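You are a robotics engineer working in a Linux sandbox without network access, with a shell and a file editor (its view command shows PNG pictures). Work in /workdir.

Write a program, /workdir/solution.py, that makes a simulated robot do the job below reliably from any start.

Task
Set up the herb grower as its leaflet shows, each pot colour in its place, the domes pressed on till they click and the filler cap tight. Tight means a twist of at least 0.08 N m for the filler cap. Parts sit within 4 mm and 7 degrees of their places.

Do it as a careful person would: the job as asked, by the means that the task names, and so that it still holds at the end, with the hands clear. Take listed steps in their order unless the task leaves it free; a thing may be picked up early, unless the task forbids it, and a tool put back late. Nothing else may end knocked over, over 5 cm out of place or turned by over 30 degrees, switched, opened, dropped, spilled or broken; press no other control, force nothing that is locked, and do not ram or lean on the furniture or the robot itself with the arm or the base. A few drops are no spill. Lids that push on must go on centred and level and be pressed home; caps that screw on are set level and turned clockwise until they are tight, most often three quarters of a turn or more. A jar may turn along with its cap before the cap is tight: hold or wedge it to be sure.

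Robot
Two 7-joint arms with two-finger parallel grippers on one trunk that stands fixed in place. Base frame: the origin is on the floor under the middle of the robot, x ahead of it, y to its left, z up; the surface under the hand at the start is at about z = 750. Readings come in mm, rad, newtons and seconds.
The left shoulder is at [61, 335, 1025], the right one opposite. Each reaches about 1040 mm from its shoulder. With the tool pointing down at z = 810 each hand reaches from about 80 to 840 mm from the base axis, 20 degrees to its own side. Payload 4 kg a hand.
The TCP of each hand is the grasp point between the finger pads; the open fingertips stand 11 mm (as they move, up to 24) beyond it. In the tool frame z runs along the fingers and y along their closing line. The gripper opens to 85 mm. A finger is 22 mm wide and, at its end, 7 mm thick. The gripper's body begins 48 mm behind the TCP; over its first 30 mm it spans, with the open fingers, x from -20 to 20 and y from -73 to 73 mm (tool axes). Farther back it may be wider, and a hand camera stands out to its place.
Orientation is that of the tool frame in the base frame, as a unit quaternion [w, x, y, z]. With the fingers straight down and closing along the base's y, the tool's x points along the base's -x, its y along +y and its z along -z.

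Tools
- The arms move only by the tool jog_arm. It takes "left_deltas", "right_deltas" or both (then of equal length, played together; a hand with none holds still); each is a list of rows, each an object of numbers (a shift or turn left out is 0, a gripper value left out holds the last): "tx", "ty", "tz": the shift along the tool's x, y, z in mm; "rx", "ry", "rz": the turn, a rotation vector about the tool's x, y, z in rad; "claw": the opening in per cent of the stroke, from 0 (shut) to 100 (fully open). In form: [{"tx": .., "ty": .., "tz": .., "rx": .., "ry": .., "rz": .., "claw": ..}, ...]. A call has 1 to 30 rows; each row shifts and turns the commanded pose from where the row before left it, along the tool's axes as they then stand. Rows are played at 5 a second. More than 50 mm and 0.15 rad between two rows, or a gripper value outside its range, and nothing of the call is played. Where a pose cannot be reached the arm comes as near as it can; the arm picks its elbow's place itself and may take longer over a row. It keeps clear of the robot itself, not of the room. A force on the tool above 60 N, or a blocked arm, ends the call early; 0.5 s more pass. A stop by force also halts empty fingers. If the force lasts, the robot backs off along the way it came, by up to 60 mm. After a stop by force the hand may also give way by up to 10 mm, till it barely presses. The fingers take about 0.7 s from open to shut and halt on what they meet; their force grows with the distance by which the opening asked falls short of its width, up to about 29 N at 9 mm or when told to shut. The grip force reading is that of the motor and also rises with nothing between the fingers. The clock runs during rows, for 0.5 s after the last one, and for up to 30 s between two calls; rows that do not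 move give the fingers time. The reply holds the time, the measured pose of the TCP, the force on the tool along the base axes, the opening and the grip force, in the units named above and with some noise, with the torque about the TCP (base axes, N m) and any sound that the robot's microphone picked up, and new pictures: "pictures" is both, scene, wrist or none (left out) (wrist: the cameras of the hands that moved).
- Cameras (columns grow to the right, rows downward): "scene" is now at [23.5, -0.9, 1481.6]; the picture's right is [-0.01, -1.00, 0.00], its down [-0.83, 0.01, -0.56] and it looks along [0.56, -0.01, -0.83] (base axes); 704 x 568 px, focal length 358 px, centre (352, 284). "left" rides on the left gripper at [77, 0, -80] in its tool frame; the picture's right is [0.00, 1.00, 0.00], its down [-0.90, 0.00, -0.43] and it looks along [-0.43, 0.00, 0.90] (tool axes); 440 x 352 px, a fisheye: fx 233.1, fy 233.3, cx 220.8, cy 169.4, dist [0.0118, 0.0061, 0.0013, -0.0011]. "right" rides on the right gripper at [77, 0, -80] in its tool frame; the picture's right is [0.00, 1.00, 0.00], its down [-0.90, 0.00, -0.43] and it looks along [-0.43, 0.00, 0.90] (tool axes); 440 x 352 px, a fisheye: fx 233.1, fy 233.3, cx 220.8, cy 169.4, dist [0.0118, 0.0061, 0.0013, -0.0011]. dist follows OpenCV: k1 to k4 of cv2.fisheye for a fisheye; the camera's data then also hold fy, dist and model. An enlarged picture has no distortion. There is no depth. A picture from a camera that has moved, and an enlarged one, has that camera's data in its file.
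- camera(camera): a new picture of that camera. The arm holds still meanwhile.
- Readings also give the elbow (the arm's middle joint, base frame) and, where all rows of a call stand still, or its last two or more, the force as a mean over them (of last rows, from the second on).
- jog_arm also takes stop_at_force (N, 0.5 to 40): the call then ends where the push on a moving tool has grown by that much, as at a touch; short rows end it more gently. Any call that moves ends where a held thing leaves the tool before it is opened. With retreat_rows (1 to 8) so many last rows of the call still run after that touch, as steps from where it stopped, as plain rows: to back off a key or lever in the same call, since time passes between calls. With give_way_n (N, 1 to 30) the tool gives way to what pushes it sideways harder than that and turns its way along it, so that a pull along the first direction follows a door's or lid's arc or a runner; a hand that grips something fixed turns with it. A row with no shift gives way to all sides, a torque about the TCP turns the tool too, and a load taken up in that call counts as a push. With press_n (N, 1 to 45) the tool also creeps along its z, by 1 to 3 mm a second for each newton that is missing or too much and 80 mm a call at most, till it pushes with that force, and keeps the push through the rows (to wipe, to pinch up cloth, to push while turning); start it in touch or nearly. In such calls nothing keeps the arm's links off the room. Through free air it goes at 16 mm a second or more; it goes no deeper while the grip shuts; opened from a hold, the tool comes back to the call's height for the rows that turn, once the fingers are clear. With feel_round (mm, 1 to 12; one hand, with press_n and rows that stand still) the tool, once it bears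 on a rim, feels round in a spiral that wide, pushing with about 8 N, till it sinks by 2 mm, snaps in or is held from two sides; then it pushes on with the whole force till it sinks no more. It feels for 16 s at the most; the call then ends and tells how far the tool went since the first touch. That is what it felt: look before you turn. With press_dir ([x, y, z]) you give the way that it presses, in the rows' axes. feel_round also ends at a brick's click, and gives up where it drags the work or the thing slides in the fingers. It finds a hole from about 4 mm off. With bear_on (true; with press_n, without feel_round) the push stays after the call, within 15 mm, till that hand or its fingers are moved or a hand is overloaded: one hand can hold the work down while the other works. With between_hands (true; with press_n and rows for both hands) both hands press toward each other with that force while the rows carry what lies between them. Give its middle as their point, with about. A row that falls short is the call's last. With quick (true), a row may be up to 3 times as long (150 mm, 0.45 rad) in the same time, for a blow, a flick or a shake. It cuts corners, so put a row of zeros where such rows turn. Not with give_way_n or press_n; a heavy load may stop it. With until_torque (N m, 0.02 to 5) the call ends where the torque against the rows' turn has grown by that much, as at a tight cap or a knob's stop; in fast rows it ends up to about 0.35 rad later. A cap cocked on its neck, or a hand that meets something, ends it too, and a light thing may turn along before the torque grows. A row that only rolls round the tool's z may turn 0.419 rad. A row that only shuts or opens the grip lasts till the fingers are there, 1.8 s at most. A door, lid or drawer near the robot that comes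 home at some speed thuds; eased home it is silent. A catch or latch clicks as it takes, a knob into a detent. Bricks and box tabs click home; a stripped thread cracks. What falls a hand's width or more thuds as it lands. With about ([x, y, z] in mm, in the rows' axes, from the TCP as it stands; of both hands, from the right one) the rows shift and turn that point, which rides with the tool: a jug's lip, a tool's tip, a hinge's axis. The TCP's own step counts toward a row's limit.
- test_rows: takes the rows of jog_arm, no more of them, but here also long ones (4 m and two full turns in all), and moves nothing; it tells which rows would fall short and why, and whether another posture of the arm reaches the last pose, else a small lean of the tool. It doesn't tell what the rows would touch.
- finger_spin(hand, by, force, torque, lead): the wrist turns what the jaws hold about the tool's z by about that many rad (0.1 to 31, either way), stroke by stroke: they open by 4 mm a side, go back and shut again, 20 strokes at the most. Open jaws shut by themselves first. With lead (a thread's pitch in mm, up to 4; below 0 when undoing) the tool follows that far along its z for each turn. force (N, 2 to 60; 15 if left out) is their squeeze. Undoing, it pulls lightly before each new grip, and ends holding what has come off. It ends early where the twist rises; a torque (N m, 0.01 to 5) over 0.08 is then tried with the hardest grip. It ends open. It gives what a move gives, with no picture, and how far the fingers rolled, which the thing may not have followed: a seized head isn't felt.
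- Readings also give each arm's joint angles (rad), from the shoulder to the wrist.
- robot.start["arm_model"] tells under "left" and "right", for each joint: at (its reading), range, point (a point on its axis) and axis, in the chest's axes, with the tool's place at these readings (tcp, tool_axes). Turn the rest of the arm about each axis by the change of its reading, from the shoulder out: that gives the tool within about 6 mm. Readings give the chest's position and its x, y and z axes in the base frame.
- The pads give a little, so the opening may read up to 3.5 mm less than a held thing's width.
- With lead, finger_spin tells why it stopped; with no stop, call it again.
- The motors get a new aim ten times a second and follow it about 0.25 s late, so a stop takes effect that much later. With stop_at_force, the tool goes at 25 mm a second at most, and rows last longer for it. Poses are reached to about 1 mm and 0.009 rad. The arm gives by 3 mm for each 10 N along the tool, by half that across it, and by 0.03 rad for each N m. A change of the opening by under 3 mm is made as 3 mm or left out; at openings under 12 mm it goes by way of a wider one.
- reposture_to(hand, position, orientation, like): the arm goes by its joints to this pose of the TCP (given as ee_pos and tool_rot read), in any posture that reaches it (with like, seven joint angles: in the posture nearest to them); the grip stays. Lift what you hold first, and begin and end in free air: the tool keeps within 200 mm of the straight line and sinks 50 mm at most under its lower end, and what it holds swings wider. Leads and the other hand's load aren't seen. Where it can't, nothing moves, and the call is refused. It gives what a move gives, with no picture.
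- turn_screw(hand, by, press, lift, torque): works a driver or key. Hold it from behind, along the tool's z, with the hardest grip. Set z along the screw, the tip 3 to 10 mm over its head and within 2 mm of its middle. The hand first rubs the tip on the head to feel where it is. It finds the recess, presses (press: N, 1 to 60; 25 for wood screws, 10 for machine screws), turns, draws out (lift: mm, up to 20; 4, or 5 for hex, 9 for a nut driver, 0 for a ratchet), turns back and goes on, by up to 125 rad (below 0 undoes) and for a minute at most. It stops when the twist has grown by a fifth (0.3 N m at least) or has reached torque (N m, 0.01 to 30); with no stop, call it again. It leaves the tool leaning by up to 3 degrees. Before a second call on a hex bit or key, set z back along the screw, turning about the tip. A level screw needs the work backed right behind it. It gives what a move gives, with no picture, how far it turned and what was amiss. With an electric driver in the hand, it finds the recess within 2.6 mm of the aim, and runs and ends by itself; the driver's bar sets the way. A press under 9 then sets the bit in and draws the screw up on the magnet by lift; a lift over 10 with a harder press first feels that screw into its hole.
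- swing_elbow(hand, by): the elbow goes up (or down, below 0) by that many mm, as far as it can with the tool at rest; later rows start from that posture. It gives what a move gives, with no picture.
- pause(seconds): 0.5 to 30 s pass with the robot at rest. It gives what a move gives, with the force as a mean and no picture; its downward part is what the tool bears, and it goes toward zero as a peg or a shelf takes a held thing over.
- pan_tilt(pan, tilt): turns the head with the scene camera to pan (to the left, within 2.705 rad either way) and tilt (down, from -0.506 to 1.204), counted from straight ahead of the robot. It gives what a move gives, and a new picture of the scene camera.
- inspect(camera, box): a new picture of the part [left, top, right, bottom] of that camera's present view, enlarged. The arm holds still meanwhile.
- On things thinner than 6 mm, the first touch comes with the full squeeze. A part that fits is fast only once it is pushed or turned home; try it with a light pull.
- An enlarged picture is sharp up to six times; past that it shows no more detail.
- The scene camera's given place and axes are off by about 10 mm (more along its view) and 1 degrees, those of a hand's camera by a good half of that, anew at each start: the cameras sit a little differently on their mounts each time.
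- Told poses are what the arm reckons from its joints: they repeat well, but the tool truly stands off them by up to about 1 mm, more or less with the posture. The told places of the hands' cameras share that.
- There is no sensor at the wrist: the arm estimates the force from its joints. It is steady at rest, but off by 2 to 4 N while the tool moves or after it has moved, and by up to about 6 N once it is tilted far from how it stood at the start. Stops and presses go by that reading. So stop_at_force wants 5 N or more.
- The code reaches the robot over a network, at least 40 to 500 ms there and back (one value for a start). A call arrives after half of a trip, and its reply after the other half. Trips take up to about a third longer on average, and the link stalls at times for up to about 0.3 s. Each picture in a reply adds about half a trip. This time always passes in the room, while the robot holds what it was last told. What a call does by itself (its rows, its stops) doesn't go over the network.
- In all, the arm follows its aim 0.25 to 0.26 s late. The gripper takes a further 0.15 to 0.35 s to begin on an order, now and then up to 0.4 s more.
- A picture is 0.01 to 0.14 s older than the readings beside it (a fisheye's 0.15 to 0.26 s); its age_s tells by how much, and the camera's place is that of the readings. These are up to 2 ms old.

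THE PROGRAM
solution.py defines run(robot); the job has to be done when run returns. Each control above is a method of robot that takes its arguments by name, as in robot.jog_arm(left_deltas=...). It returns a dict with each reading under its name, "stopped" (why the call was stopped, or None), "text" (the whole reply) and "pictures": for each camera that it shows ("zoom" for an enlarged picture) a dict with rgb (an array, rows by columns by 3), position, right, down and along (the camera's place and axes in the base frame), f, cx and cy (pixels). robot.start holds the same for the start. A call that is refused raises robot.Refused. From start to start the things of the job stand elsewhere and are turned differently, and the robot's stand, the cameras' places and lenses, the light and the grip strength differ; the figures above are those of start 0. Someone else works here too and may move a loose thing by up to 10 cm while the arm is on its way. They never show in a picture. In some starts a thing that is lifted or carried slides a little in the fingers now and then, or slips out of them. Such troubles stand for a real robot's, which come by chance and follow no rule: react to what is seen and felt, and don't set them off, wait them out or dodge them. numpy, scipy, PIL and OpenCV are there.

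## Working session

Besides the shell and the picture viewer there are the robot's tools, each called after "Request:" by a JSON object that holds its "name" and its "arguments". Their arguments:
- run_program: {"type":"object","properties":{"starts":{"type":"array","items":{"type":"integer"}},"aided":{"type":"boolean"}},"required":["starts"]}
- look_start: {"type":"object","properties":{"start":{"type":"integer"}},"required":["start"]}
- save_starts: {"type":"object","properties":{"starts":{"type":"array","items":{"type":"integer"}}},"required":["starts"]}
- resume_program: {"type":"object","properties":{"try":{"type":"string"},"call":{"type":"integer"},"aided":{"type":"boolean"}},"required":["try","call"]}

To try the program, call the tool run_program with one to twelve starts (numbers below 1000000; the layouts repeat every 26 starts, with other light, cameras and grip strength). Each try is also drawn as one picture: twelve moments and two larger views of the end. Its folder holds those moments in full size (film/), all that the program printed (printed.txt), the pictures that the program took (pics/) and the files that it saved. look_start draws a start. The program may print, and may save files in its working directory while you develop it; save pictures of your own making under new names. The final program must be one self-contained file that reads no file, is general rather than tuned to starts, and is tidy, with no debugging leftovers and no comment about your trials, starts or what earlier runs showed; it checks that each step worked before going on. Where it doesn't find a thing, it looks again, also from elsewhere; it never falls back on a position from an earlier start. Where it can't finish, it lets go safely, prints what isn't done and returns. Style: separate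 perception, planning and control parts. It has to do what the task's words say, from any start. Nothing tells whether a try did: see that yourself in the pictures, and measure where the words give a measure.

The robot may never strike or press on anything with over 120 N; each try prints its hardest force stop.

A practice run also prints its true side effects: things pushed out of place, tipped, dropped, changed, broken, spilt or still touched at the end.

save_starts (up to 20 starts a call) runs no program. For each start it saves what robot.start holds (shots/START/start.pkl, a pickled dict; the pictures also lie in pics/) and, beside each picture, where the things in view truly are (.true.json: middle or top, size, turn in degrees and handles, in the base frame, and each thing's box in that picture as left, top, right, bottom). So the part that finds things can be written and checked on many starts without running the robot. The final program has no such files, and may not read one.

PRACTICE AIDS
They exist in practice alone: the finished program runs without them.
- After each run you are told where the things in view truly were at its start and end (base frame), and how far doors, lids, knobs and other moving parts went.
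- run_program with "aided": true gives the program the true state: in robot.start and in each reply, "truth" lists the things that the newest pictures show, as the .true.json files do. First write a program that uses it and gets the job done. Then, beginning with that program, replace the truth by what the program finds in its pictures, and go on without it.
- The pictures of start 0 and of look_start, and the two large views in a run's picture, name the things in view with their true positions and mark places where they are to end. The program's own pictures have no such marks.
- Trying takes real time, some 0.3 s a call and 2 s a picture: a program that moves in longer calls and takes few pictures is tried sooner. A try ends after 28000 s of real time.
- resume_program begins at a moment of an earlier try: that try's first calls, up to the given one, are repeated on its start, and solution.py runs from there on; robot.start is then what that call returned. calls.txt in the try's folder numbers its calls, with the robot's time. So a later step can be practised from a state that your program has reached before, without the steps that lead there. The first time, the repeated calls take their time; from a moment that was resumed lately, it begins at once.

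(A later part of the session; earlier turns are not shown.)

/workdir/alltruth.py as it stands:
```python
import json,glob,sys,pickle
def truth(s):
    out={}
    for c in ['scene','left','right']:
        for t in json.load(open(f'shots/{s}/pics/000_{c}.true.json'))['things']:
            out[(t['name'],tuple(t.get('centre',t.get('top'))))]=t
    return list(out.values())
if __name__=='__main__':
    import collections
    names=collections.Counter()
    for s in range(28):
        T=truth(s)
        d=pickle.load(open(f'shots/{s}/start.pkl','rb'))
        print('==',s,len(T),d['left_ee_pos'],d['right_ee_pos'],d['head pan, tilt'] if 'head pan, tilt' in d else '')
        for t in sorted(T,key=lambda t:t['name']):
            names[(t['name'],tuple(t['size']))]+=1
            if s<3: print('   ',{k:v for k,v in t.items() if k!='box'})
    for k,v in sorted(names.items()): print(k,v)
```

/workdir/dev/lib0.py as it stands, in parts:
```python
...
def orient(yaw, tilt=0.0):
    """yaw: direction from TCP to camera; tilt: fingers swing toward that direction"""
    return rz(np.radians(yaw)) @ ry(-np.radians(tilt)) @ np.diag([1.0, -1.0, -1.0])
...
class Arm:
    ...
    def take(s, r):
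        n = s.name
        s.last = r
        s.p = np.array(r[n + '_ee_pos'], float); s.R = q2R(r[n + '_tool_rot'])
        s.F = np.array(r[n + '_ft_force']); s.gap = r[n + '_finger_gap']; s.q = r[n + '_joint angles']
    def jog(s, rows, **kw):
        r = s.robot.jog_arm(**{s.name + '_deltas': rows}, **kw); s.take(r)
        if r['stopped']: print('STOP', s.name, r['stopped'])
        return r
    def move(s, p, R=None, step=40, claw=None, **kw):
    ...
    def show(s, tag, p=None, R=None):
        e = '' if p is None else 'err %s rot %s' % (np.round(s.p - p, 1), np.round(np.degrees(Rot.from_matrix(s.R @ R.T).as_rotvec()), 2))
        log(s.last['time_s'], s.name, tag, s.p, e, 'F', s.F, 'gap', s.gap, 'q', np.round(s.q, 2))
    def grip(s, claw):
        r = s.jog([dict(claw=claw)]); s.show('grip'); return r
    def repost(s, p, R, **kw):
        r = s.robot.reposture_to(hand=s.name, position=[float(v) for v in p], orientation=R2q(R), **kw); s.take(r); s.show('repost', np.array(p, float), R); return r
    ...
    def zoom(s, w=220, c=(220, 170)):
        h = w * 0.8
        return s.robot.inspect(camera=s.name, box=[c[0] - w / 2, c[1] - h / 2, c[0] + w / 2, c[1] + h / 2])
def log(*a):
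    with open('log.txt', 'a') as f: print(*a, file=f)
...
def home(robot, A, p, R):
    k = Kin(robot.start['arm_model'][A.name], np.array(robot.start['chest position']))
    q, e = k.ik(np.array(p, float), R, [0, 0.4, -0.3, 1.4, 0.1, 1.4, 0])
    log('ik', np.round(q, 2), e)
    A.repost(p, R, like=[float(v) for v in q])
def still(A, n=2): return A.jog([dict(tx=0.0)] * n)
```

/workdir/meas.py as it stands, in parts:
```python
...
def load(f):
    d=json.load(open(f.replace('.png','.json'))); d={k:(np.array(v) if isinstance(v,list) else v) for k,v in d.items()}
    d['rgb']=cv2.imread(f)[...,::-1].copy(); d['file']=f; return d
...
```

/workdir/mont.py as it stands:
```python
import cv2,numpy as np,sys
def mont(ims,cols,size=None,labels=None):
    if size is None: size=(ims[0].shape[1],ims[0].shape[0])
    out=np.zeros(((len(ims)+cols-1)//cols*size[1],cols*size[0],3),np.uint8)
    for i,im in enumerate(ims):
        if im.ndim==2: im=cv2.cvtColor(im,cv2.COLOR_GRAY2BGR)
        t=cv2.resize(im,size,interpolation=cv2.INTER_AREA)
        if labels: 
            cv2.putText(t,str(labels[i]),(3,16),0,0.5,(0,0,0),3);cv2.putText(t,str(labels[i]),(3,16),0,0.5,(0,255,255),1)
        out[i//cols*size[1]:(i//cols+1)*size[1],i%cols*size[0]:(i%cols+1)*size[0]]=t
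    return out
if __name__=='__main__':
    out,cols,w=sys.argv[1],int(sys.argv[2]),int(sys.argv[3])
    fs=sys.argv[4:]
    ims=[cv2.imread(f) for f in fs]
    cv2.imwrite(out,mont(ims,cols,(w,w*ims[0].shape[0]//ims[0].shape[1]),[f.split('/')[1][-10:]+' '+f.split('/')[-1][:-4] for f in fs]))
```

View /workdir/tmp/m.png

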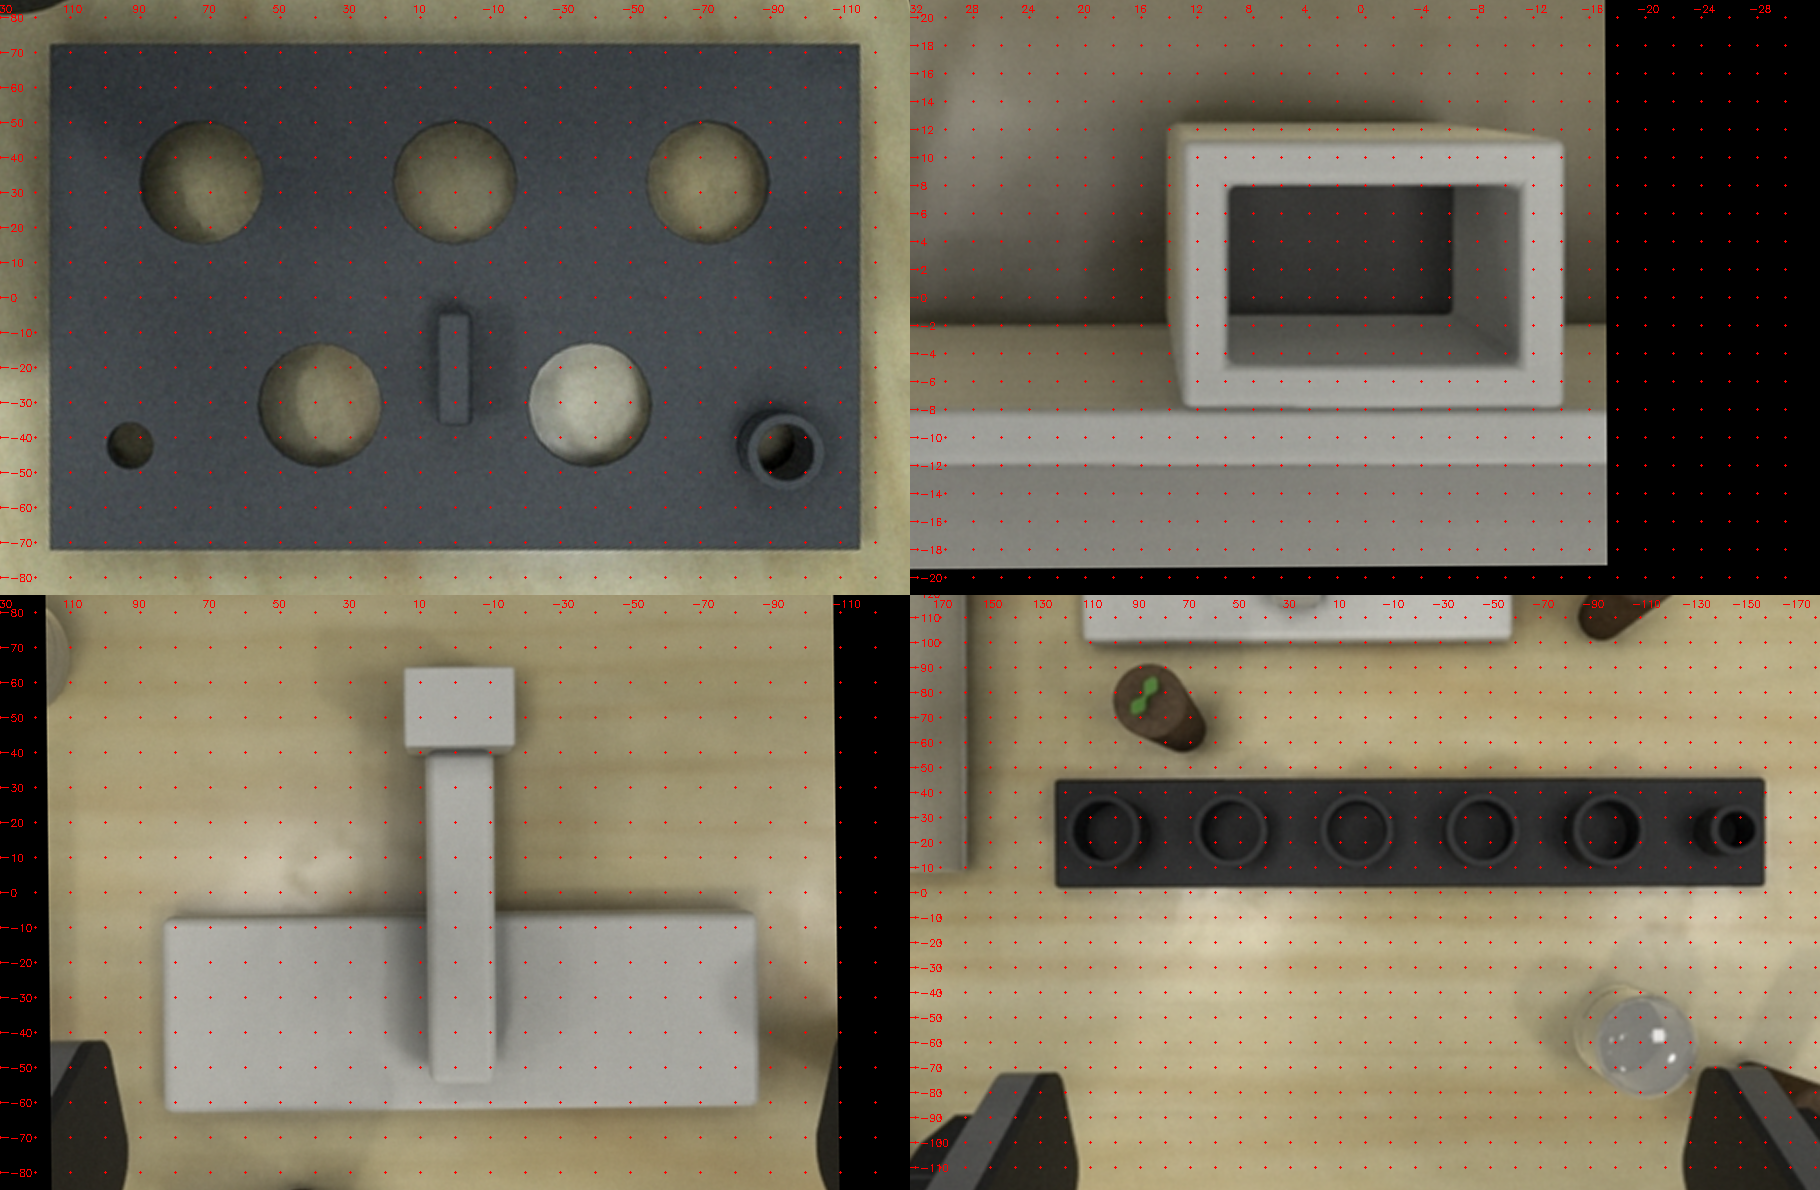

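```bash
cd /workdir; cat > col.py <<'E'
from meas import *
from alltruth import truth
import collections,pickle
np.set_printoptions(suppress=True,precision=2,linewidth=200)
def feat(rgb):
    l=np.log(cv2.GaussianBlur(rgb.astype(np.float32),(0,0),1.0)+6); return np.stack([l.mean(-1),l[...,0]-l[...,1],l[...,2]-l[...,1]],-1)
def wood(F):
    f=F.reshape(-1,3); m=(f[:,0]>4.3)&(f[:,2]<-.15)&(f[:,2]>-.65)&(abs(f[:,1]-.07)<.17); return np.median(f[m],0),f[m]
S=collections.defaultdict(list)
for s in (1,2,3,4,5,9):
    D=[load(f) for f in sorted(glob.glob(f'runs/006_start{s}/pics/*zoom.png'))[:6]]
    Fs=[feat(d['rgb']) for d in D]; ref,w=wood(np.vstack(Fs)); print(s,ref,np.percentile(w-ref,[1,10,90,99],axis=0).T.round(2).tolist())
for f in sorted(glob.glob('runs/007_start0/pics/*zoom.png')):
    print(f[-12:-9],wood(feat(load(f)['rgb']))[0],end='; ')
print()
for s in range(0,28,2):
    p=pickle.load(open(f'shots/{s}/start.pkl','rb'))['pictures']; print(s,[wood(feat(p[c]['rgb']))[0] for c in p])
from mont import mont
ims=[]
for s in (2,5):
    D=[load(f) for f in sorted(glob.glob(f'runs/006_start{s}/pics/*zoom.png'))[:6]]
    im=np.vstack([np.hstack([d['rgb'] for d in D[:3]]),np.hstack([d['rgb'] for d in D[3:]])])[150:900,300:]
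    F=feat(im); ref,_=wood(F); F=F-ref
    v=np.stack([128+F[...,2]*200,128+F[...,0]*60,128+F[...,1]*400],-1).clip(0,255).astype(np.uint8); ims.append(v)
    for name,(x,y) in {}.items(): pass
cv2.imwrite('tmp/m.png',np.vstack(ims))
def probe(f,pts):
    F=feat(load(f)['rgb']); ref=wood(feat(load('runs/007_start0/pics/'+('010' if pts[0]=='R' else '031')+'_zoom.png')['rgb']))[0]
    print(f[-12:],{n:(F[y,x]-ref).round(2).tolist() for n,x,y in pts[1:]})
probe('runs/007_start0/pics/096_zoom.png',['R',('red',226,115),('redside',226,170),('stem',226,270)])
probe('runs/007_start0/pics/115_zoom.png',['R',('plugtop',280,240),('side',260,310),('leaf',255,187),('lamp',25,250),('tableshadow',150,270)])
probe('runs/007_start0/pics/073_zoom.png',['L',('pole',222,220),('pole2',218,80),('yrim',88,171),('yin',110,215),('deck',430,310),('finger',20,400)])
probe('runs/005_start0/pics/034_zoom.png',['R',('dome',300,190),('dome2',170,290),('sq',220,250),('glare',100,190),('shadow',270,80)])
probe('runs/005_start0/pics/026_zoom.png',['L',('rim',235,205),('side',235,175),('body',265,90),('glare',60,130),('shadow',300,30)])
probe('runs/005_start0/pics/030_zoom.png',['R',('purple',35,73),('tank',240,200),('wall',100,220),('rim',200,146),('rack',420,285),('deck',8,310)])
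probe('runs/005_start0/pics/042_zoom.png',['R',('cap',370,350),('blue',205,425),('dome',276,385),('domeside',276,368)])
E
python3 col.py
```

```text
1 [ 5.12  0.04 -0.24] [[-0.78, -0.26, 0.12, 0.18], [-0.03, -0.01, 0.02, 0.18], [-0.07, -0.04, 0.04, 0.09]]
2 [ 5.14  0.09 -0.25] [[-0.71, -0.23, 0.11, 0.22], [-0.03, -0.01, 0.02, 0.04], [-0.07, -0.04, 0.04, 0.09]]
3 [ 5.07  0.05 -0.25] [[-0.74, -0.27, 0.13, 0.24], [-0.02, -0.01, 0.02, 0.18], [-0.07, -0.04, 0.04, 0.09]]
4 [ 4.94  0.08 -0.26] [[-0.54, -0.21, 0.12, 0.22], [-0.03, -0.01, 0.02, 0.04], [-0.06, -0.04, 0.06, 0.1]]
5 [ 4.81  0.05 -0.32] [[-0.45, -0.22, 0.11, 0.23], [-0.05, -0.02, 0.02, 0.04], [-0.06, -0.03, 0.07, 0.16]]
9 [ 4.95  0.05 -0.25] [[-0.6, -0.21, 0.11, 0.19], [-0.02, -0.01, 0.02, 0.05], [-0.06, -0.04, 0.05, 0.09]]
010 [ 4.9   0.07 -0.27]; 013 [ 4.95  0.07 -0.27]; 017 [ 4.92  0.07 -0.27]; 020 [ 4.95  0.07 -0.27]; 025 [ 5.06  0.07 -0.27]; 031 [ 4.99  0.02 -0.24]; 034 [ 4.84  0.02 -0.24]; 038 [ 4.94  0.02 -0.24]; 041 [ 4.91  0.02 -0.24]; 045 [ 4.91  0.02 -0.24]; 068 [ 4.91  0.02 -0.23]; 073 [ 4.89  0.02 -0.24]; 078 [ 4.99  0.02 -0.23]; 086 [ 4.88  0.03 -0.25]; 091 [ 4.81  0.03 -0.25]; 096 [ 4.94  0.06 -0.27]; 101 [ 4.97  0.06 -0.25]; 106 [ 4.96  0.06 -0.27]; 110 [ 5.09  0.07 -0.26]; 115 [ 5.14  0.07 -0.27]; 120 [ 5.01  0.07 -0.28]; 125 [ 4.96  0.06 -0.26]; 129 [ 5.04  0.06 -0.26]; 133 [ 5.15  0.07 -0.24]; 
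0 [array([ 4.98,  0.03, -0.23], dtype=float32), array([ 5.02,  0.06, -0.25], dtype=float32), array([ 4.9 ,  0.02, -0.23], dtype=float32)]
2 [array([ 5.11,  0.09, -0.25], dtype=float32), array([ 5.19,  0.08, -0.26], dtype=float32), array([ 5.12,  0.13, -0.28], dtype=float32)]
4 [array([ 4.93,  0.08, -0.26], dtype=float32), array([ 4.93,  0.04, -0.24], dtype=float32), array([ 4.91,  0.06, -0.25], dtype=float32)]
6 [array([ 4.96,  0.03, -0.25], dtype=float32), array([ 4.97,  0.02, -0.25], dtype=float32), array([ 4.98,  0.02, -0.24], dtype=float32)]
8 [array([ 5.  ,  0.08, -0.24], dtype=float32), array([ 5.04,  0.07, -0.22], dtype=float32), array([ 4.88,  0.  , -0.19], dtype=float32)]
10 [array([ 5.11,  0.04, -0.27], dtype=float32), array([ 5.15,  0.06, -0.28], dtype=float32), array([ 4.98,  0.04, -0.27], dtype=float32)]
12 [array([ 5.03,  0.02, -0.22], dtype=float32), array([ 4.94,  0.01, -0.19], dtype=float32), array([ 5.04,  0.05, -0.23], dtype=float32)]
14 [array([ 5.02,  0.03, -0.23], dtype=float32), array([ 5.01,  0.02, -0.23], dtype=float32), array([ 5.03,  0.05, -0.26], dtype=float32)]
16 [array([ 5.15,  0.07, -0.22], dtype=float32), array([ 5.21,  0.05, -0.2 ], dtype=float32), array([ 5.03,  0.08, -0.22], dtype=float32)]
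18 [array([ 4.86,  0.03, -0.27], dtype=float32), array([ 4.72,  0.01, -0.25], dtype=float32), array([ 5.04,  0.04, -0.27], dtype=float32)]
20 [array([ 4.78,  0.07, -0.29], dtype=float32), array([ 5.07,  0.08, -0.27], dtype=float32), array([ 4.95,  0.1 , -0.3 ], dtype=float32)]
22 [array([ 5.06,  0.01, -0.24], dtype=float32), array([ 5.15,  0.  , -0.2 ], dtype=float32), array([ 5.09,  0.03, -0.22], dtype=float32)]
24 [array([ 5.08,  0.07, -0.25], dtype=float32), array([ 4.99,  0.1 , -0.26], dtype=float32), array([ 4.77,  0.06, -0.21], dtype=float32)]
26 [array([ 5.12,  0.05, -0.26], dtype=float32), array([ 4.96,  0.14, -0.28], dtype=float32), array([ 5.07,  0.07, -0.27], dtype=float32)]
096_zoom.png {'red': [-0.7099999785423279, 1.1200000047683716, 0.05999999865889549], 'redside': [-0.8500000238418579, 0.9599999785423279, -0.10000000149011612], 'stem': [-0.1599999964237213, -0.009999999776482582, 0.07000000029802322]}
115_zoom.png {'plugtop': [-0.4699999988079071, 0.11999999731779099, 0.029999999329447746], 'side': [-0.9599999785423279, 0.17000000178813934, -0.11999999731779099], 'leaf': [-0.36000001430511475, -0.5099999904632568, -0.5199999809265137], 'lamp': [0.4000000059604645, -0.05999999865889549, 0.23000000417232513], 'tableshadow': [-0.05000000074505806, 0.029999999329447746, -0.029999999329447746]}
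073_zoom.png {'pole': [0.1599999964237213, -0.07000000029802322, 0.25999999046325684], 'pole2': [-0.03999999910593033, -0.07999999821186066, 0.2800000011920929], 'yrim': [-0.9200000166893005, 0.15000000596046448, -1.0499999523162842], 'yin': [-1.2599999904632568, 0.14000000059604645, -0.5899999737739563], 'deck': [-0.6899999976158142, -0.11999999731779099, 0.28999999165534973], 'finger': [-1.4900000095367432, 0.0, 0.09000000357627869]}
034_zoom.png {'dome': [0.5199999809265137, -0.07000000029802322, 0.25999999046325684], 'dome2': [0.33000001311302185, -0.05000000074505806, 0.20999999344348907], 'sq': [0.14000000059604645, -0.05999999865889549, 0.2199999988079071], 'glare': [0.28999999165534973, -0.009999999776482582, 0.11999999731779099], 'shadow': [0.27000001072883606, -0.029999999329447746, 0.15000000596046448]}
026_zoom.png {'rim': [-0.4300000071525574, -0.49000000953674316, -0.15000000596046448], 'side': [-1.1299999952316284, -0.5299999713897705, -0.41999998688697815], 'body': [-1.409999966621399, -0.5, -0.3700000047683716], 'glare': [0.3400000035762787, -0.029999999329447746, 0.14000000059604645], 'shadow': [-0.6100000143051147, -0.019999999552965164, -0.019999999552965164]}
030_zoom.png {'purple': [-0.6700000166893005, 0.3799999952316284, 1.0199999809265137], 'tank': [0.38999998569488525, -0.05999999865889549, 0.23000000417232513], 'wall': [0.17000000178813934, -0.07000000029802322, 0.20999999344348907], 'rim': [0.44999998807907104, -0.05999999865889549, 0.23000000417232513], 'rack': [-1.0, -0.07000000029802322, 0.27000001072883606], 'deck': [-0.6100000143051147, -0.10000000149011612, 0.28999999165534973]}
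042_zoom.png {'cap': [-0.30000001192092896, 0.5299999713897705, -0.44999998807907104], 'blue': [-0.46000000834465027, -0.09000000357627869, 0.20999999344348907], 'dome': [0.05000000074505806, -0.019999999552965164, 0.11999999731779099], 'domeside': [-0.10000000149011612, -0.019999999552965164, 0.10000000149011612]}
```

View /workdir/tmp/m.png

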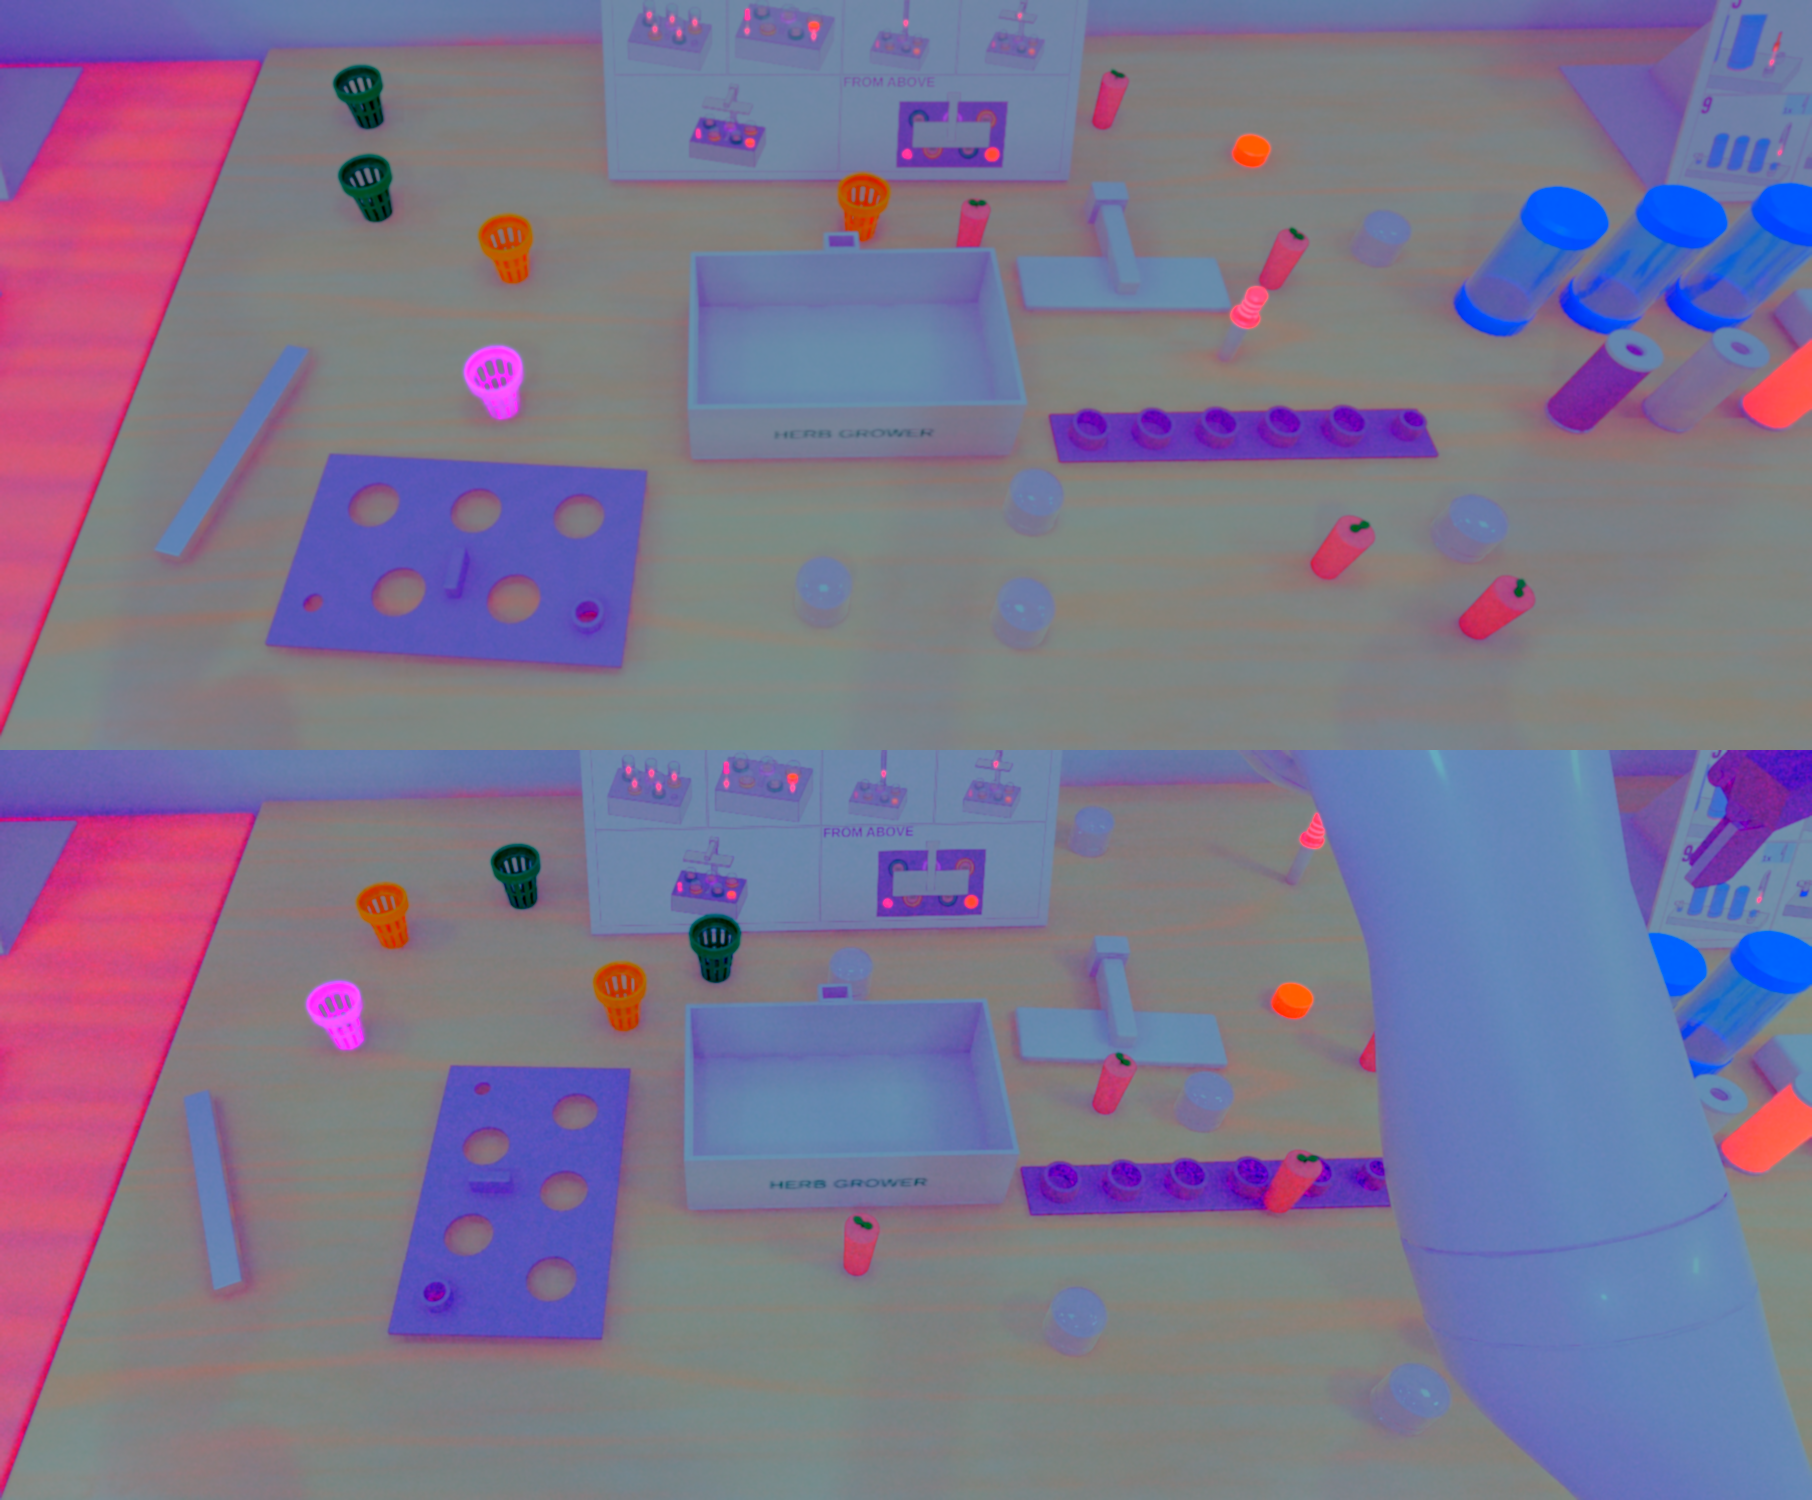

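```bash
cd /workdir; cat > dev/e4.py <<'E'
def run(robot):
    L, Rr = Arm(robot, 'left'), Arm(robot, 'right')
    home(robot, Rr, [420, -520, 1080], orient(0, 10))
    p0 = np.array([600, -30, 930.]); R0 = orient(0, 20)
    home(robot, L, p0, R0)
    def rep(tag, c):
        log(tag, L.last['time_s'], 'err', np.round(L.p - c, 1), np.round(Rot.from_matrix(L.R @ R0.T).as_rotvec() * 1000, 0), np.round(L.q, 3))
    def row(d):
        t = R0.T @ np.array(d, float); return dict(tx=float(t[0]), ty=float(t[1]), tz=float(t[2]))
    c = p0.copy(); still(L); rep('after repost', c)
    for i in range(8):
        L.jog([row([0, .25, 0]), row([0, 0, 0])]); c += [0, .25, 0]; rep('y+.25', c)
    for i in range(8):
        L.jog([row([0, -.25, 0]), row([0, 0, 0])]); c -= [0, .25, 0]; rep('y-.25', c)
    for d in ([0, 0, 5], [0, 0, 5], [0, 0, 20], [5, 5, 5], [-5, -5, 5], [5, -5, 5], [-5, 5, 5], [0, 0, -5]):
        d = np.array(d)
        L.jog([row(d), row([0, 0, 0]), row([0, 0, 0]), row(-d), row([0, 0, 0])]); rep('hop %s' % d, c)
    for a in (4, 2):
        L.jog([row(np.array([1, 1, 1]) * a * (-.6) ** i * (1.6 if i else 1) * (1 if i == 0 else 1 / .6) * (1 if i == 0 else .6) ) for i in range(1)] + [row(-np.array([1, 1, 1]) * a * 1.5), row(np.array([1, 1, 1]) * a * .75), row(-np.array([1, 1, 1]) * a * .25), row([0, 0, 0])]); rep('dither', c)
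    for i in range(8):
        L.jog([row([0, 0, -1]), row([0, 0, 0])]); c -= [0, 0, 1]; rep('z-1', c)
    for i in range(3):
        L.repost(c + [.3 * i, 0, 0], R0); rep('repost', c + [.3 * i, 0, 0])
    r = robot.pause(seconds=3); L.take(r); rep('pause', c + [.6, 0, 0])
    # touch the table with shut fingers
    L.move([430, 60, 900], orient(0, 0), claw=0); L.move([430, 60, 785], orient(0, 0))
    r = L.jog([dict(tz=2)] * 10, stop_at_force=6); L.show('touch'); log(r['text'][:700])
    for i in range(3): L.jog([dict(tz=1)]); L.show('push')
    still(L); L.show('still')
    r = L.jog([dict(tz=0)] * 4, press_n=15); L.show('press'); log({k: v for k, v in r.items() if k not in ('text', 'pictures') and 'right' not in k})
    still(L); L.show('still')
    L.move([430, 60, 900], orient(0, 0))
    for c in (20, 40, 50, 60, 80, 100, 60, 50, 30): L.grip(c); log(c, L.last['left_finger_force'])
E
cat dev/lib0.py dev/e4.py > solution.py
```

```text
(no output)
```

Request:
{"name": "run_program", "arguments": {"starts": [0]}}

```text
start 0: the program ran to its end; ended at 100 s after 60 calls; force stops 0; side effects: none; picture: runs/008_start0/film.png
truly, at the start (base frame, mm): pot deck middle [414.0, 255.0, 765.0], turned -14.0 degrees; green net pot middle [599.0, 135.0, 776.0], turned -18.0 degrees; seedling plug middle [547.0, -246.0, 777.0], turned 148.0 degrees; purple net pot middle [682.0, 129.0, 776.0], turned -7.0 degrees; seedling plug middle [403.0, -474.0, 777.0], turned -170.0 degrees; yellow net pot middle [854.0, 265.0, 776.0], turned -109.0 degrees; seedling plug middle [592.0, -415.0, 777.0], turned 96.0 degrees; yellow net pot middle [585.0, 465.0, 776.0], turned -14.0 degrees; seedling plug middle [449.0, -86.0, 777.0], turned 153.0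 degrees; green net pot middle [869.0, 354.0, 776.0], turned 63.0 degrees; seedling plug middle [378.0, -119.0, 777.0], turned 121.0 degrees; level float middle [822.0, -299.0, 790.0], turned 27.0 degrees; lamp pole middle [582.0, 403.0, 756.0], turned -88.0 degrees; grow lamp middle [642.0, -292.0, 766.0], turned -90.0 degrees; grow dome middle [715.0, -57.0, 768.0], turned -101.0 degrees; grow dome middle [437.0, -24.0, 768.0], turned -133.0 degrees
truly, at the end (base frame, mm): pot deck middle [414.0, 255.0, 765.0], turned -14.0 degrees; green net pot middle [599.0, 135.0, 776.0], turned -18.0 degrees; seedling plug middle [547.0, -246.0, 777.0], turned 148.0 degrees; purple net pot middle [682.0, 129.0, 776.0], turned -7.0 degrees; seedling plug middle [403.0, -474.0, 777.0], turned -170.0 degrees; yellow net pot middle [854.0, 265.0, 776.0], turned -109.0 degrees; seedling plug middle [592.0, -415.0, 777.0], turned 96.0 degrees; yellow net pot middle [585.0, 465.0, 776.0], turned -14.0 degrees; seedling plug middle [449.0, -86.0, 777.0], turned 153.0 degrees; green net pot middle [869.0, 354.0, 776.0], turned 63.0 degrees; seedling plug middle [378.0, -119.0, 777.0], turned 121.0 degrees; level float middle [822.0, -299.0, 790.0], turned 27.0 degrees; lamp pole middle [582.0, 403.0, 756.0], turned -88.0 degrees; grow lamp middle [642.0, -292.0, 766.0], turned -90.0 degrees; grow dome middle [715.0, -57.0, 768.0], turned -101.0 degrees; grow dome middle [437.0, -24.0, 768.0], turned -133.0 degrees
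STOP left stopped in row 9 (left hand): the force on the tool changed by as much as was asked; the commanded pose now lies on the row's line, as far along as the tool got
```

```bash
cd /workdir; d=$(ls -d runs/* | tail -1); echo $d; cut -c1-1200 $d/log.txt
```

```text
runs/008_start0
ik [-0.82  0.14 -0.3   1.63 -0.05  1.24  0.54] 8.771160730574433e-16
6.3 right repost [ 420.3 -520.  1080.6] err [0.3 0.  0.6] rot [-0.09 -0.1  -0.24] F [ 3.3  2.4 -0.2] gap 85.2 q [-0.85  0.14 -0.34  1.62 -0.04  1.24  0.52]
ik [ 0.53  0.74 -0.3   1.25  0.53  0.97 -0.99] 7.785298998482102e-16
17.2 left repost [599.9 -30.1 930. ] err [-0.1 -0.1  0. ] rot [ 0.   -0.04  0.  ] F [-1.3 -1.8 -2. ] gap 85.2 q [ 0.55  0.73 -0.26  1.25  0.5   0.96 -0.98]
after repost 18.4 err [ 0.2  0.1 -0.2] [ 0. -1.  0.] [ 0.552  0.731 -0.265  1.253  0.501  0.962 -0.974]
y+.25 19.6 err [ 0.2 -0.1 -0.2] [ 0. -1.  0.] [ 0.552  0.731 -0.265  1.253  0.501  0.962 -0.974]
y+.25 20.8 err [ 0.2 -0.4 -0.2] [ 0. -1.  0.] [ 0.552  0.731 -0.265  1.253  0.501  0.962 -0.974]
y+.25 21.9 err [ 0.2 -0.6 -0.2] [ 0. -1.  0.] [ 0.552  0.731 -0.265  1.253  0.501  0.962 -0.974]
y+.25 23.1 err [0.2 0.  0.2] [ 0. -1.  0.] [ 0.55   0.73  -0.265  1.257  0.501  0.96  -0.974]
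y+.25 24.3 err [ 0.1 -0.2  0.1] [ 0. -1.  0.] [ 0.55   0.73  -0.265  1.257  0.501  0.96  -0.974]
y+.25 25.5 err [ 0.1 -0.5  0.1] [ 0. -1.  0.] [ 0.55   0.73  -0.265  1.257  0.501  0.96  -0.974]
y+.25 26.7 err [ 0.1 -0.8  0.1] [ 0. -1.  0.] [ 0.55   0.73  -0.265  1.257  0.501  0.96  -0.974]
y+.25 27.9 err [ 0.1 -1.   0.1] [ 0. -1.  0.] [ 0.55   0.73  -0.265  1.257  0.501  0.96  -0.974]
y-.25 29.1 err [ 0.1 -0.8  0.1] [ 0. -1.  0.] [ 0.55   0.73  -0.265  1.257  0.501  0.96  -0.974]
y-.25 30.2 err [ 0.1 -0.5  0.1] [ 0. -1.  0.] [ 0.55   0.73  -0.265  1.257  0.501  0.96  -0.974]
y-.25 31.4 err [ 0.1 -0.2  0.1] [ 0. -1.  0.] [ 0.55   0.73  -0.265  1.257  0.501  0.96  -0.974]
y-.25 32.6 err [0.1 0.  0.1] [ 0. -1.  0.] [ 0.55   0.73  -0.265  1.257  0.501  0.96  -0.974]
y-.25 33.8 err [0.1 0.2 0.1] [ 0. -1.  0.] [ 0.55   0.73  -0.265  1.257  0.501  0.96  -0.974]
y-.25 35.0 err [ 0.1 -0.4  0. ] [ 0. -1.  0.] [ 0.552  0.731 -0.265  1.253  0.501  0.962 -0.974]
y-.25 36.2 err [ 0.1 -0.1  0. ] [ 0. -1.  0.] [ 0.552  0.731 -0.265  1.253  0.501  0.962 -0.974]
y-.25 37.4 err [0.1 0.1 0. ] [ 0. -1.  0.] [ 0.552  0.731 -0.265  1.253  0.501  0.962 -0.974]
hop [0 0 5] 39.2 err [0.  0.2 0.1] [ 0. -1.  0.] [ 0.552  0.731 -0.264  1.253  0.501  0.962 -0.974]
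hop [0 0 5] 41.0 err [0.2 0.  0.3] [ 0. -1.  0.] [ 0.553  0.731 -0.264  1.251  0.499  0.963 -0.972]
hop [ 0  0 20] 42.8 err [0.3 0.6 0.4] [ 0. -1.  0.] [ 0.555  0.73  -0.258  1.253  0.496  0.962 -0.97 ]
hop [5 5 5] 44.6 err [0.3 0.3 0.4] [ 0. -1.  0.] [ 0.555  0.73  -0.257  1.251  0.494  0.962 -0.969]
hop [-5 -5  5] 46.4 err [-0.2  0.4 -0.1] [ 0. -1.  0.] [ 0.557  0.73  -0.255  1.255  0.494  0.96  -0.97 ]
hop [ 5 -5  5] 48.2 err [-0.2  0.1  0. ] [ 0. -1.  0.] [ 0.557  0.73  -0.253  1.255  0.492  0.96  -0.97 ]
hop [-5  5  5] 50.0 err [ 0.   0.3 -0.5] [ 0. -1.  0.] [ 0.559  0.73  -0.253  1.255  0.49   0.958 -0.969]
hop [ 0  0 -5] 51.8 err [0.  0.4 0. ] [ 0. -1.  0.] [ 0.559  0.73  -0.251  1.255  0.49   0.958 -0.967]
dither 53.6 err [0.  0.2 0.3] [ 0. -1.  0.] [ 0.559  0.728 -0.25   1.255  0.489  0.958 -0.967]
dither 55.4 err [ 0.  -0.2 -0.2] [ 0. -1.  0.] [ 0.56   0.73  -0.25   1.253  0.489  0.958 -0.967]
z-1 56.6 err [-0.1 -0.4 -0.4] [ 0. -1.  0.] [ 0.56   0.731 -0.248  1.255  0.489  0.956 -0.969]
z-1 57.8 err [-0.1 -0.4  0.7] [ 0. -1.  0.] [ 0.56   0.731 -0.248  1.255  0.489  0.956 -0.969]
z-1 59.0 err [ 0.  -0.4  0.5] [ 0. -1.  0.] [ 0.56   0.731 -0.248  1.257  0.489  0.953 -0.969]
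z-1 60.2 err [-0.1 -0.3  0.6] [ 0. -1.  0.] [ 0.56   0.733 -0.248  1.258  0.49   0.951 -0.97 ]
z-1 61.4 err [-0.1 -0.3  0.6] [ 0. -1.  0.] [ 0.56   0.733 -0.246  1.26   0.49   0.948 -0.97 ]
z-1 62.5 err [-0.1 -0.1  0.3] [ 0. -1.  0.] [ 0.562  0.735 -0.246  1.262  0.49   0.946 -0.972]
z-1 63.7 err [ 0.  -0.2  0.4] [ 0. -1.  0.] [ 0.562  0.735 -0.246  1.264  0.492  0.942 -0.972]
z-1 64.9 err [-0.1 -0.2  0.6] [ 0. -1.  0.] [ 0.562  0.737 -0.244  1.265  0.492  0.941 -0.974]
66.1 left repost [599.9 -30.2 922.7] err [-0.1 -0.2  0.7] rot [ 0.   -0.04  0.  ] F [ 0.4 -1.7 -1.6] gap 85.2 q [ 0.56  0.74 -0.24  1.26  0.49  0.94 -0.97]
repost 66.1 err [-0.1 -0.2  0.7] [ 0. -1.  0.] [ 0.562  0.737 -0.244  1.265  0.492  0.941 -0.974]
67.2 left repost [599.9 -30.2 922.6] err [-0.4 -0.2  0.6] rot [ 0.   -0.04  0.  ] F [ 0.4 -1.7 -1.6] gap 85.2 q [ 0.56  0.74 -0.24  1.26  0.49  0.94 -0.97]
repost 67.2 err [-0.4 -0.2  0.6] [ 0. -1.  0.] [ 0.562  0.737 -0.244  1.265  0.492  0.941 -0.974]
68.4 left repost [601.1 -29.8 922.2] err [0.5 0.2 0.2] rot [ 0.   -0.04  0.  ] F [ 0.6 -0.8 -2.5] gap 85.2 q [ 0.57  0.74 -0.22  1.26  0.47  0.94 -0.96]
repost 68.4 err [0.5 0.2 0.2] [ 0. -1.  0.] [ 0.572  0.735 -0.222  1.264  0.471  0.935 -0.96 ]
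pause 72.2 err [ 0.5  0.3 -0.1] [ 0. -1.  0.] [ 0.572  0.737 -0.222  1.264  0.473  0.935 -0.96 ]
74.4 left move [429.4  59.6 900.1] err [-0.6 -0.4  0.1] rot [ 0.11 -0.11 -0.11] F [-0.9 -0.2 -2.1] gap 0.0 q [ 0.39  0.54 -0.36  1.68  0.22  0.96 -0.83]
75.8 left move [430.   59.3 784.8] err [ 0.  -0.7 -0.2] rot [-0.23  0.34 -0.11] F [-1.4 -0.1 -1.1] gap 0.0 q [ 0.43  0.73 -0.3   1.79  0.31  0.67 -0.9 ]
78.3 left touch [429.3  60.  773.5]  F [-1.1 -0.1 -0.4] gap 0.0 q [ 0.44  0.75 -0.29  1.8   0.32  0.64 -0.91]
time_s: 78.3
left_ee_pos: [429.3, 60.0, 773.5]
left_tool_rot: [0.002, 1.0, -0.001, -0.002]
left_ft_force: [-1.1, -0.1, -0.4]
left_wrist_torque: [-0.02, -0.24, -0.11]
left_finger_gap: 0.0
left_finger_force: 23.0
left_joint angles: [0.436, 0.749, -0.288, 1.803, 0.321, 0.637, -0.909]
left_elbow: [321.1, 215.1, 1334.1]
right_ee_pos: [419.9, -519.9, 1080.1]
right_tool_rot: [0.0, 0.996, -0.001, 0.087]
right_ft_force: [0.3, 1.1, 1.5]
right_wrist_torque: [-0.19, -0.1, -0.06]
right_finger_gap: 85.2
right_finger_force: 0.2
right_joint angles: [-0.85, 0.138, -0.339, 1.625, -0.042, 1.234, 0.527]
right_elbow: [92.0, -376.2, 1442.0]
left joints allow a turn about the tool's z of: [4.712, -3.316]
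chest pos
79.3 left push [429.4  59.9 773.5]  F [-1.3  0.   1.2] gap 0.0 q [ 0.44  0.75 -0.29  1.8   0.32  0.64 -0.91]
80.3 left push [429.4  59.9 773.5]  F [-1.9  0.5  3.5] gap 0.0 q [ 0.44  0.75 -0.29  1.8   0.32  0.64 -0.91]
81.3 left push [429.4  59.9 773.4]  F [-2.3  0.8  5.6] gap 0.0 q [ 0.44  0.75 -0.29  1.8   0.32  0.64 -0.91]
82.5 left still [429.4  59.9 773.4]  F [-2.3  0.8  5.6] gap 0.0 q [ 0.44  0.75 -0.29  1.8   0.32  0.64 -0.91]
84.1 left press [429.4  59.8 773.4]  F [-4.6  2.8 16. ] gap 0.0 q [ 0.44  0.75 -0.28  1.8   0.32  0.64 -0.91]
{'stopped': None, 'time_s': 84.1, 'left_ee_pos': [429.4, 59.8, 773.4], 'left_tool_rot': [0.002, 1.0, -0.001, -0.001], 'left_ft_force': [-4.6, 2.8, 16.0], 'left_mean force': [-4.27, 2.52, 14.13], 'left_wrist_torque': [0.06, -0.15, -0.11], 'left_finger_gap': 0.0, 'left_finger_force': 22.8, 'left_joint angles': [0.438, 0.749, -0.284, 1.803, 0.321, 0.635, -0.911], 'left_elbow': [320.0, 213.9, 1334.1], "left joints allow a turn about the tool's z of": [4.712, -3.316], 'chest position': [-0.2, -0.0, 1025.0], 'chest axes': [[1.0, 0.0, 0.0003], [0.0, 1.0, 0.0], [-0.0003, 0.0, 1.0]], 'head pan, tilt': [-0.012, 0.977]}
85.3 left still [429.4  59.8 773.4]  F [-4.6  2.8 15.9] gap 0.0 q [ 0.44  0.75 -0.28  1.8   0.32  0.64 -0.91]
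86.9 left move [430.1  59.6 893. ] err [ 0.1 -0.4 -7. ] rot [ 0.11 -0.23  0.34] F [ 0.5 -1.5 -1. ] gap 0.0 q [ 0.4   0.55 -0.35  1.69  0.22  0.94 -0.84]
88.2 left grip [430.2  59.6 892.8]  F [ 0.4 -1.4 -0.9] gap 16.8 q [ 0.4   0.55 -0.35  1.69  0.22  0.95 -0.84]
20 0.1
89.6 left grip [430.2  59.6 892.8]  F [ 0.3 -1.5 -0.9] gap 34.0 q [ 0.4   0.55 -0.35  1.69  0.22  0.95 -0.84]
40 0.0
91.0 left grip [430.2  59.6 892.8]  F [ 0.4 -1.3 -0.9] gap 42.8 q [ 0.4   0.55 -0.35  1.69  0.22  0.95 -0.84]
50 0.1
92.4 left grip [430.2  59.6 892.8]  F [ 0.3 -1.4 -0.9] gap 50.8 q [ 0.4   0.55 -0.35  1.69  0.22  0.95 -0.84]
60 0.1
93.8 left grip [430.2  59.6 892.8]  F [ 0.3 -1.4 -0.8] gap 68.0 q [ 0.4   0.55 -0.35  1.69  0.22  0.95 -0.84]
80 0.0
95.1 left grip [430.2  59.6 892.8]  F [ 0.3 -1.4 -0.9] gap 84.8 q [ 0.4   0.55 -0.35  1.69  0.22  0.95 -0.84]
100 0.0
96.7 left grip [430.2  59.6 892.8]  F [ 0.3 -1.5 -0.9] gap 50.8 q [ 0.4   0.55 -0.35  1.69  0.22  0.95 -0.84]
60 0.1
98.1 left grip [430.2  59.6 892.8]  F [ 0.3 -1.5 -0.9] gap 42.8 q [ 0.4   0.55 -0.35  1.69  0.22  0.95 -0.84]
50 0.1
99.5 left grip [430.2  59.6 892.8]  F [ 0.4 -1.5 -0.9] gap 26.0 q [ 0.4   0.55 -0.35  1.69  0.22  0.95 -0.84]
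30 0.1
```

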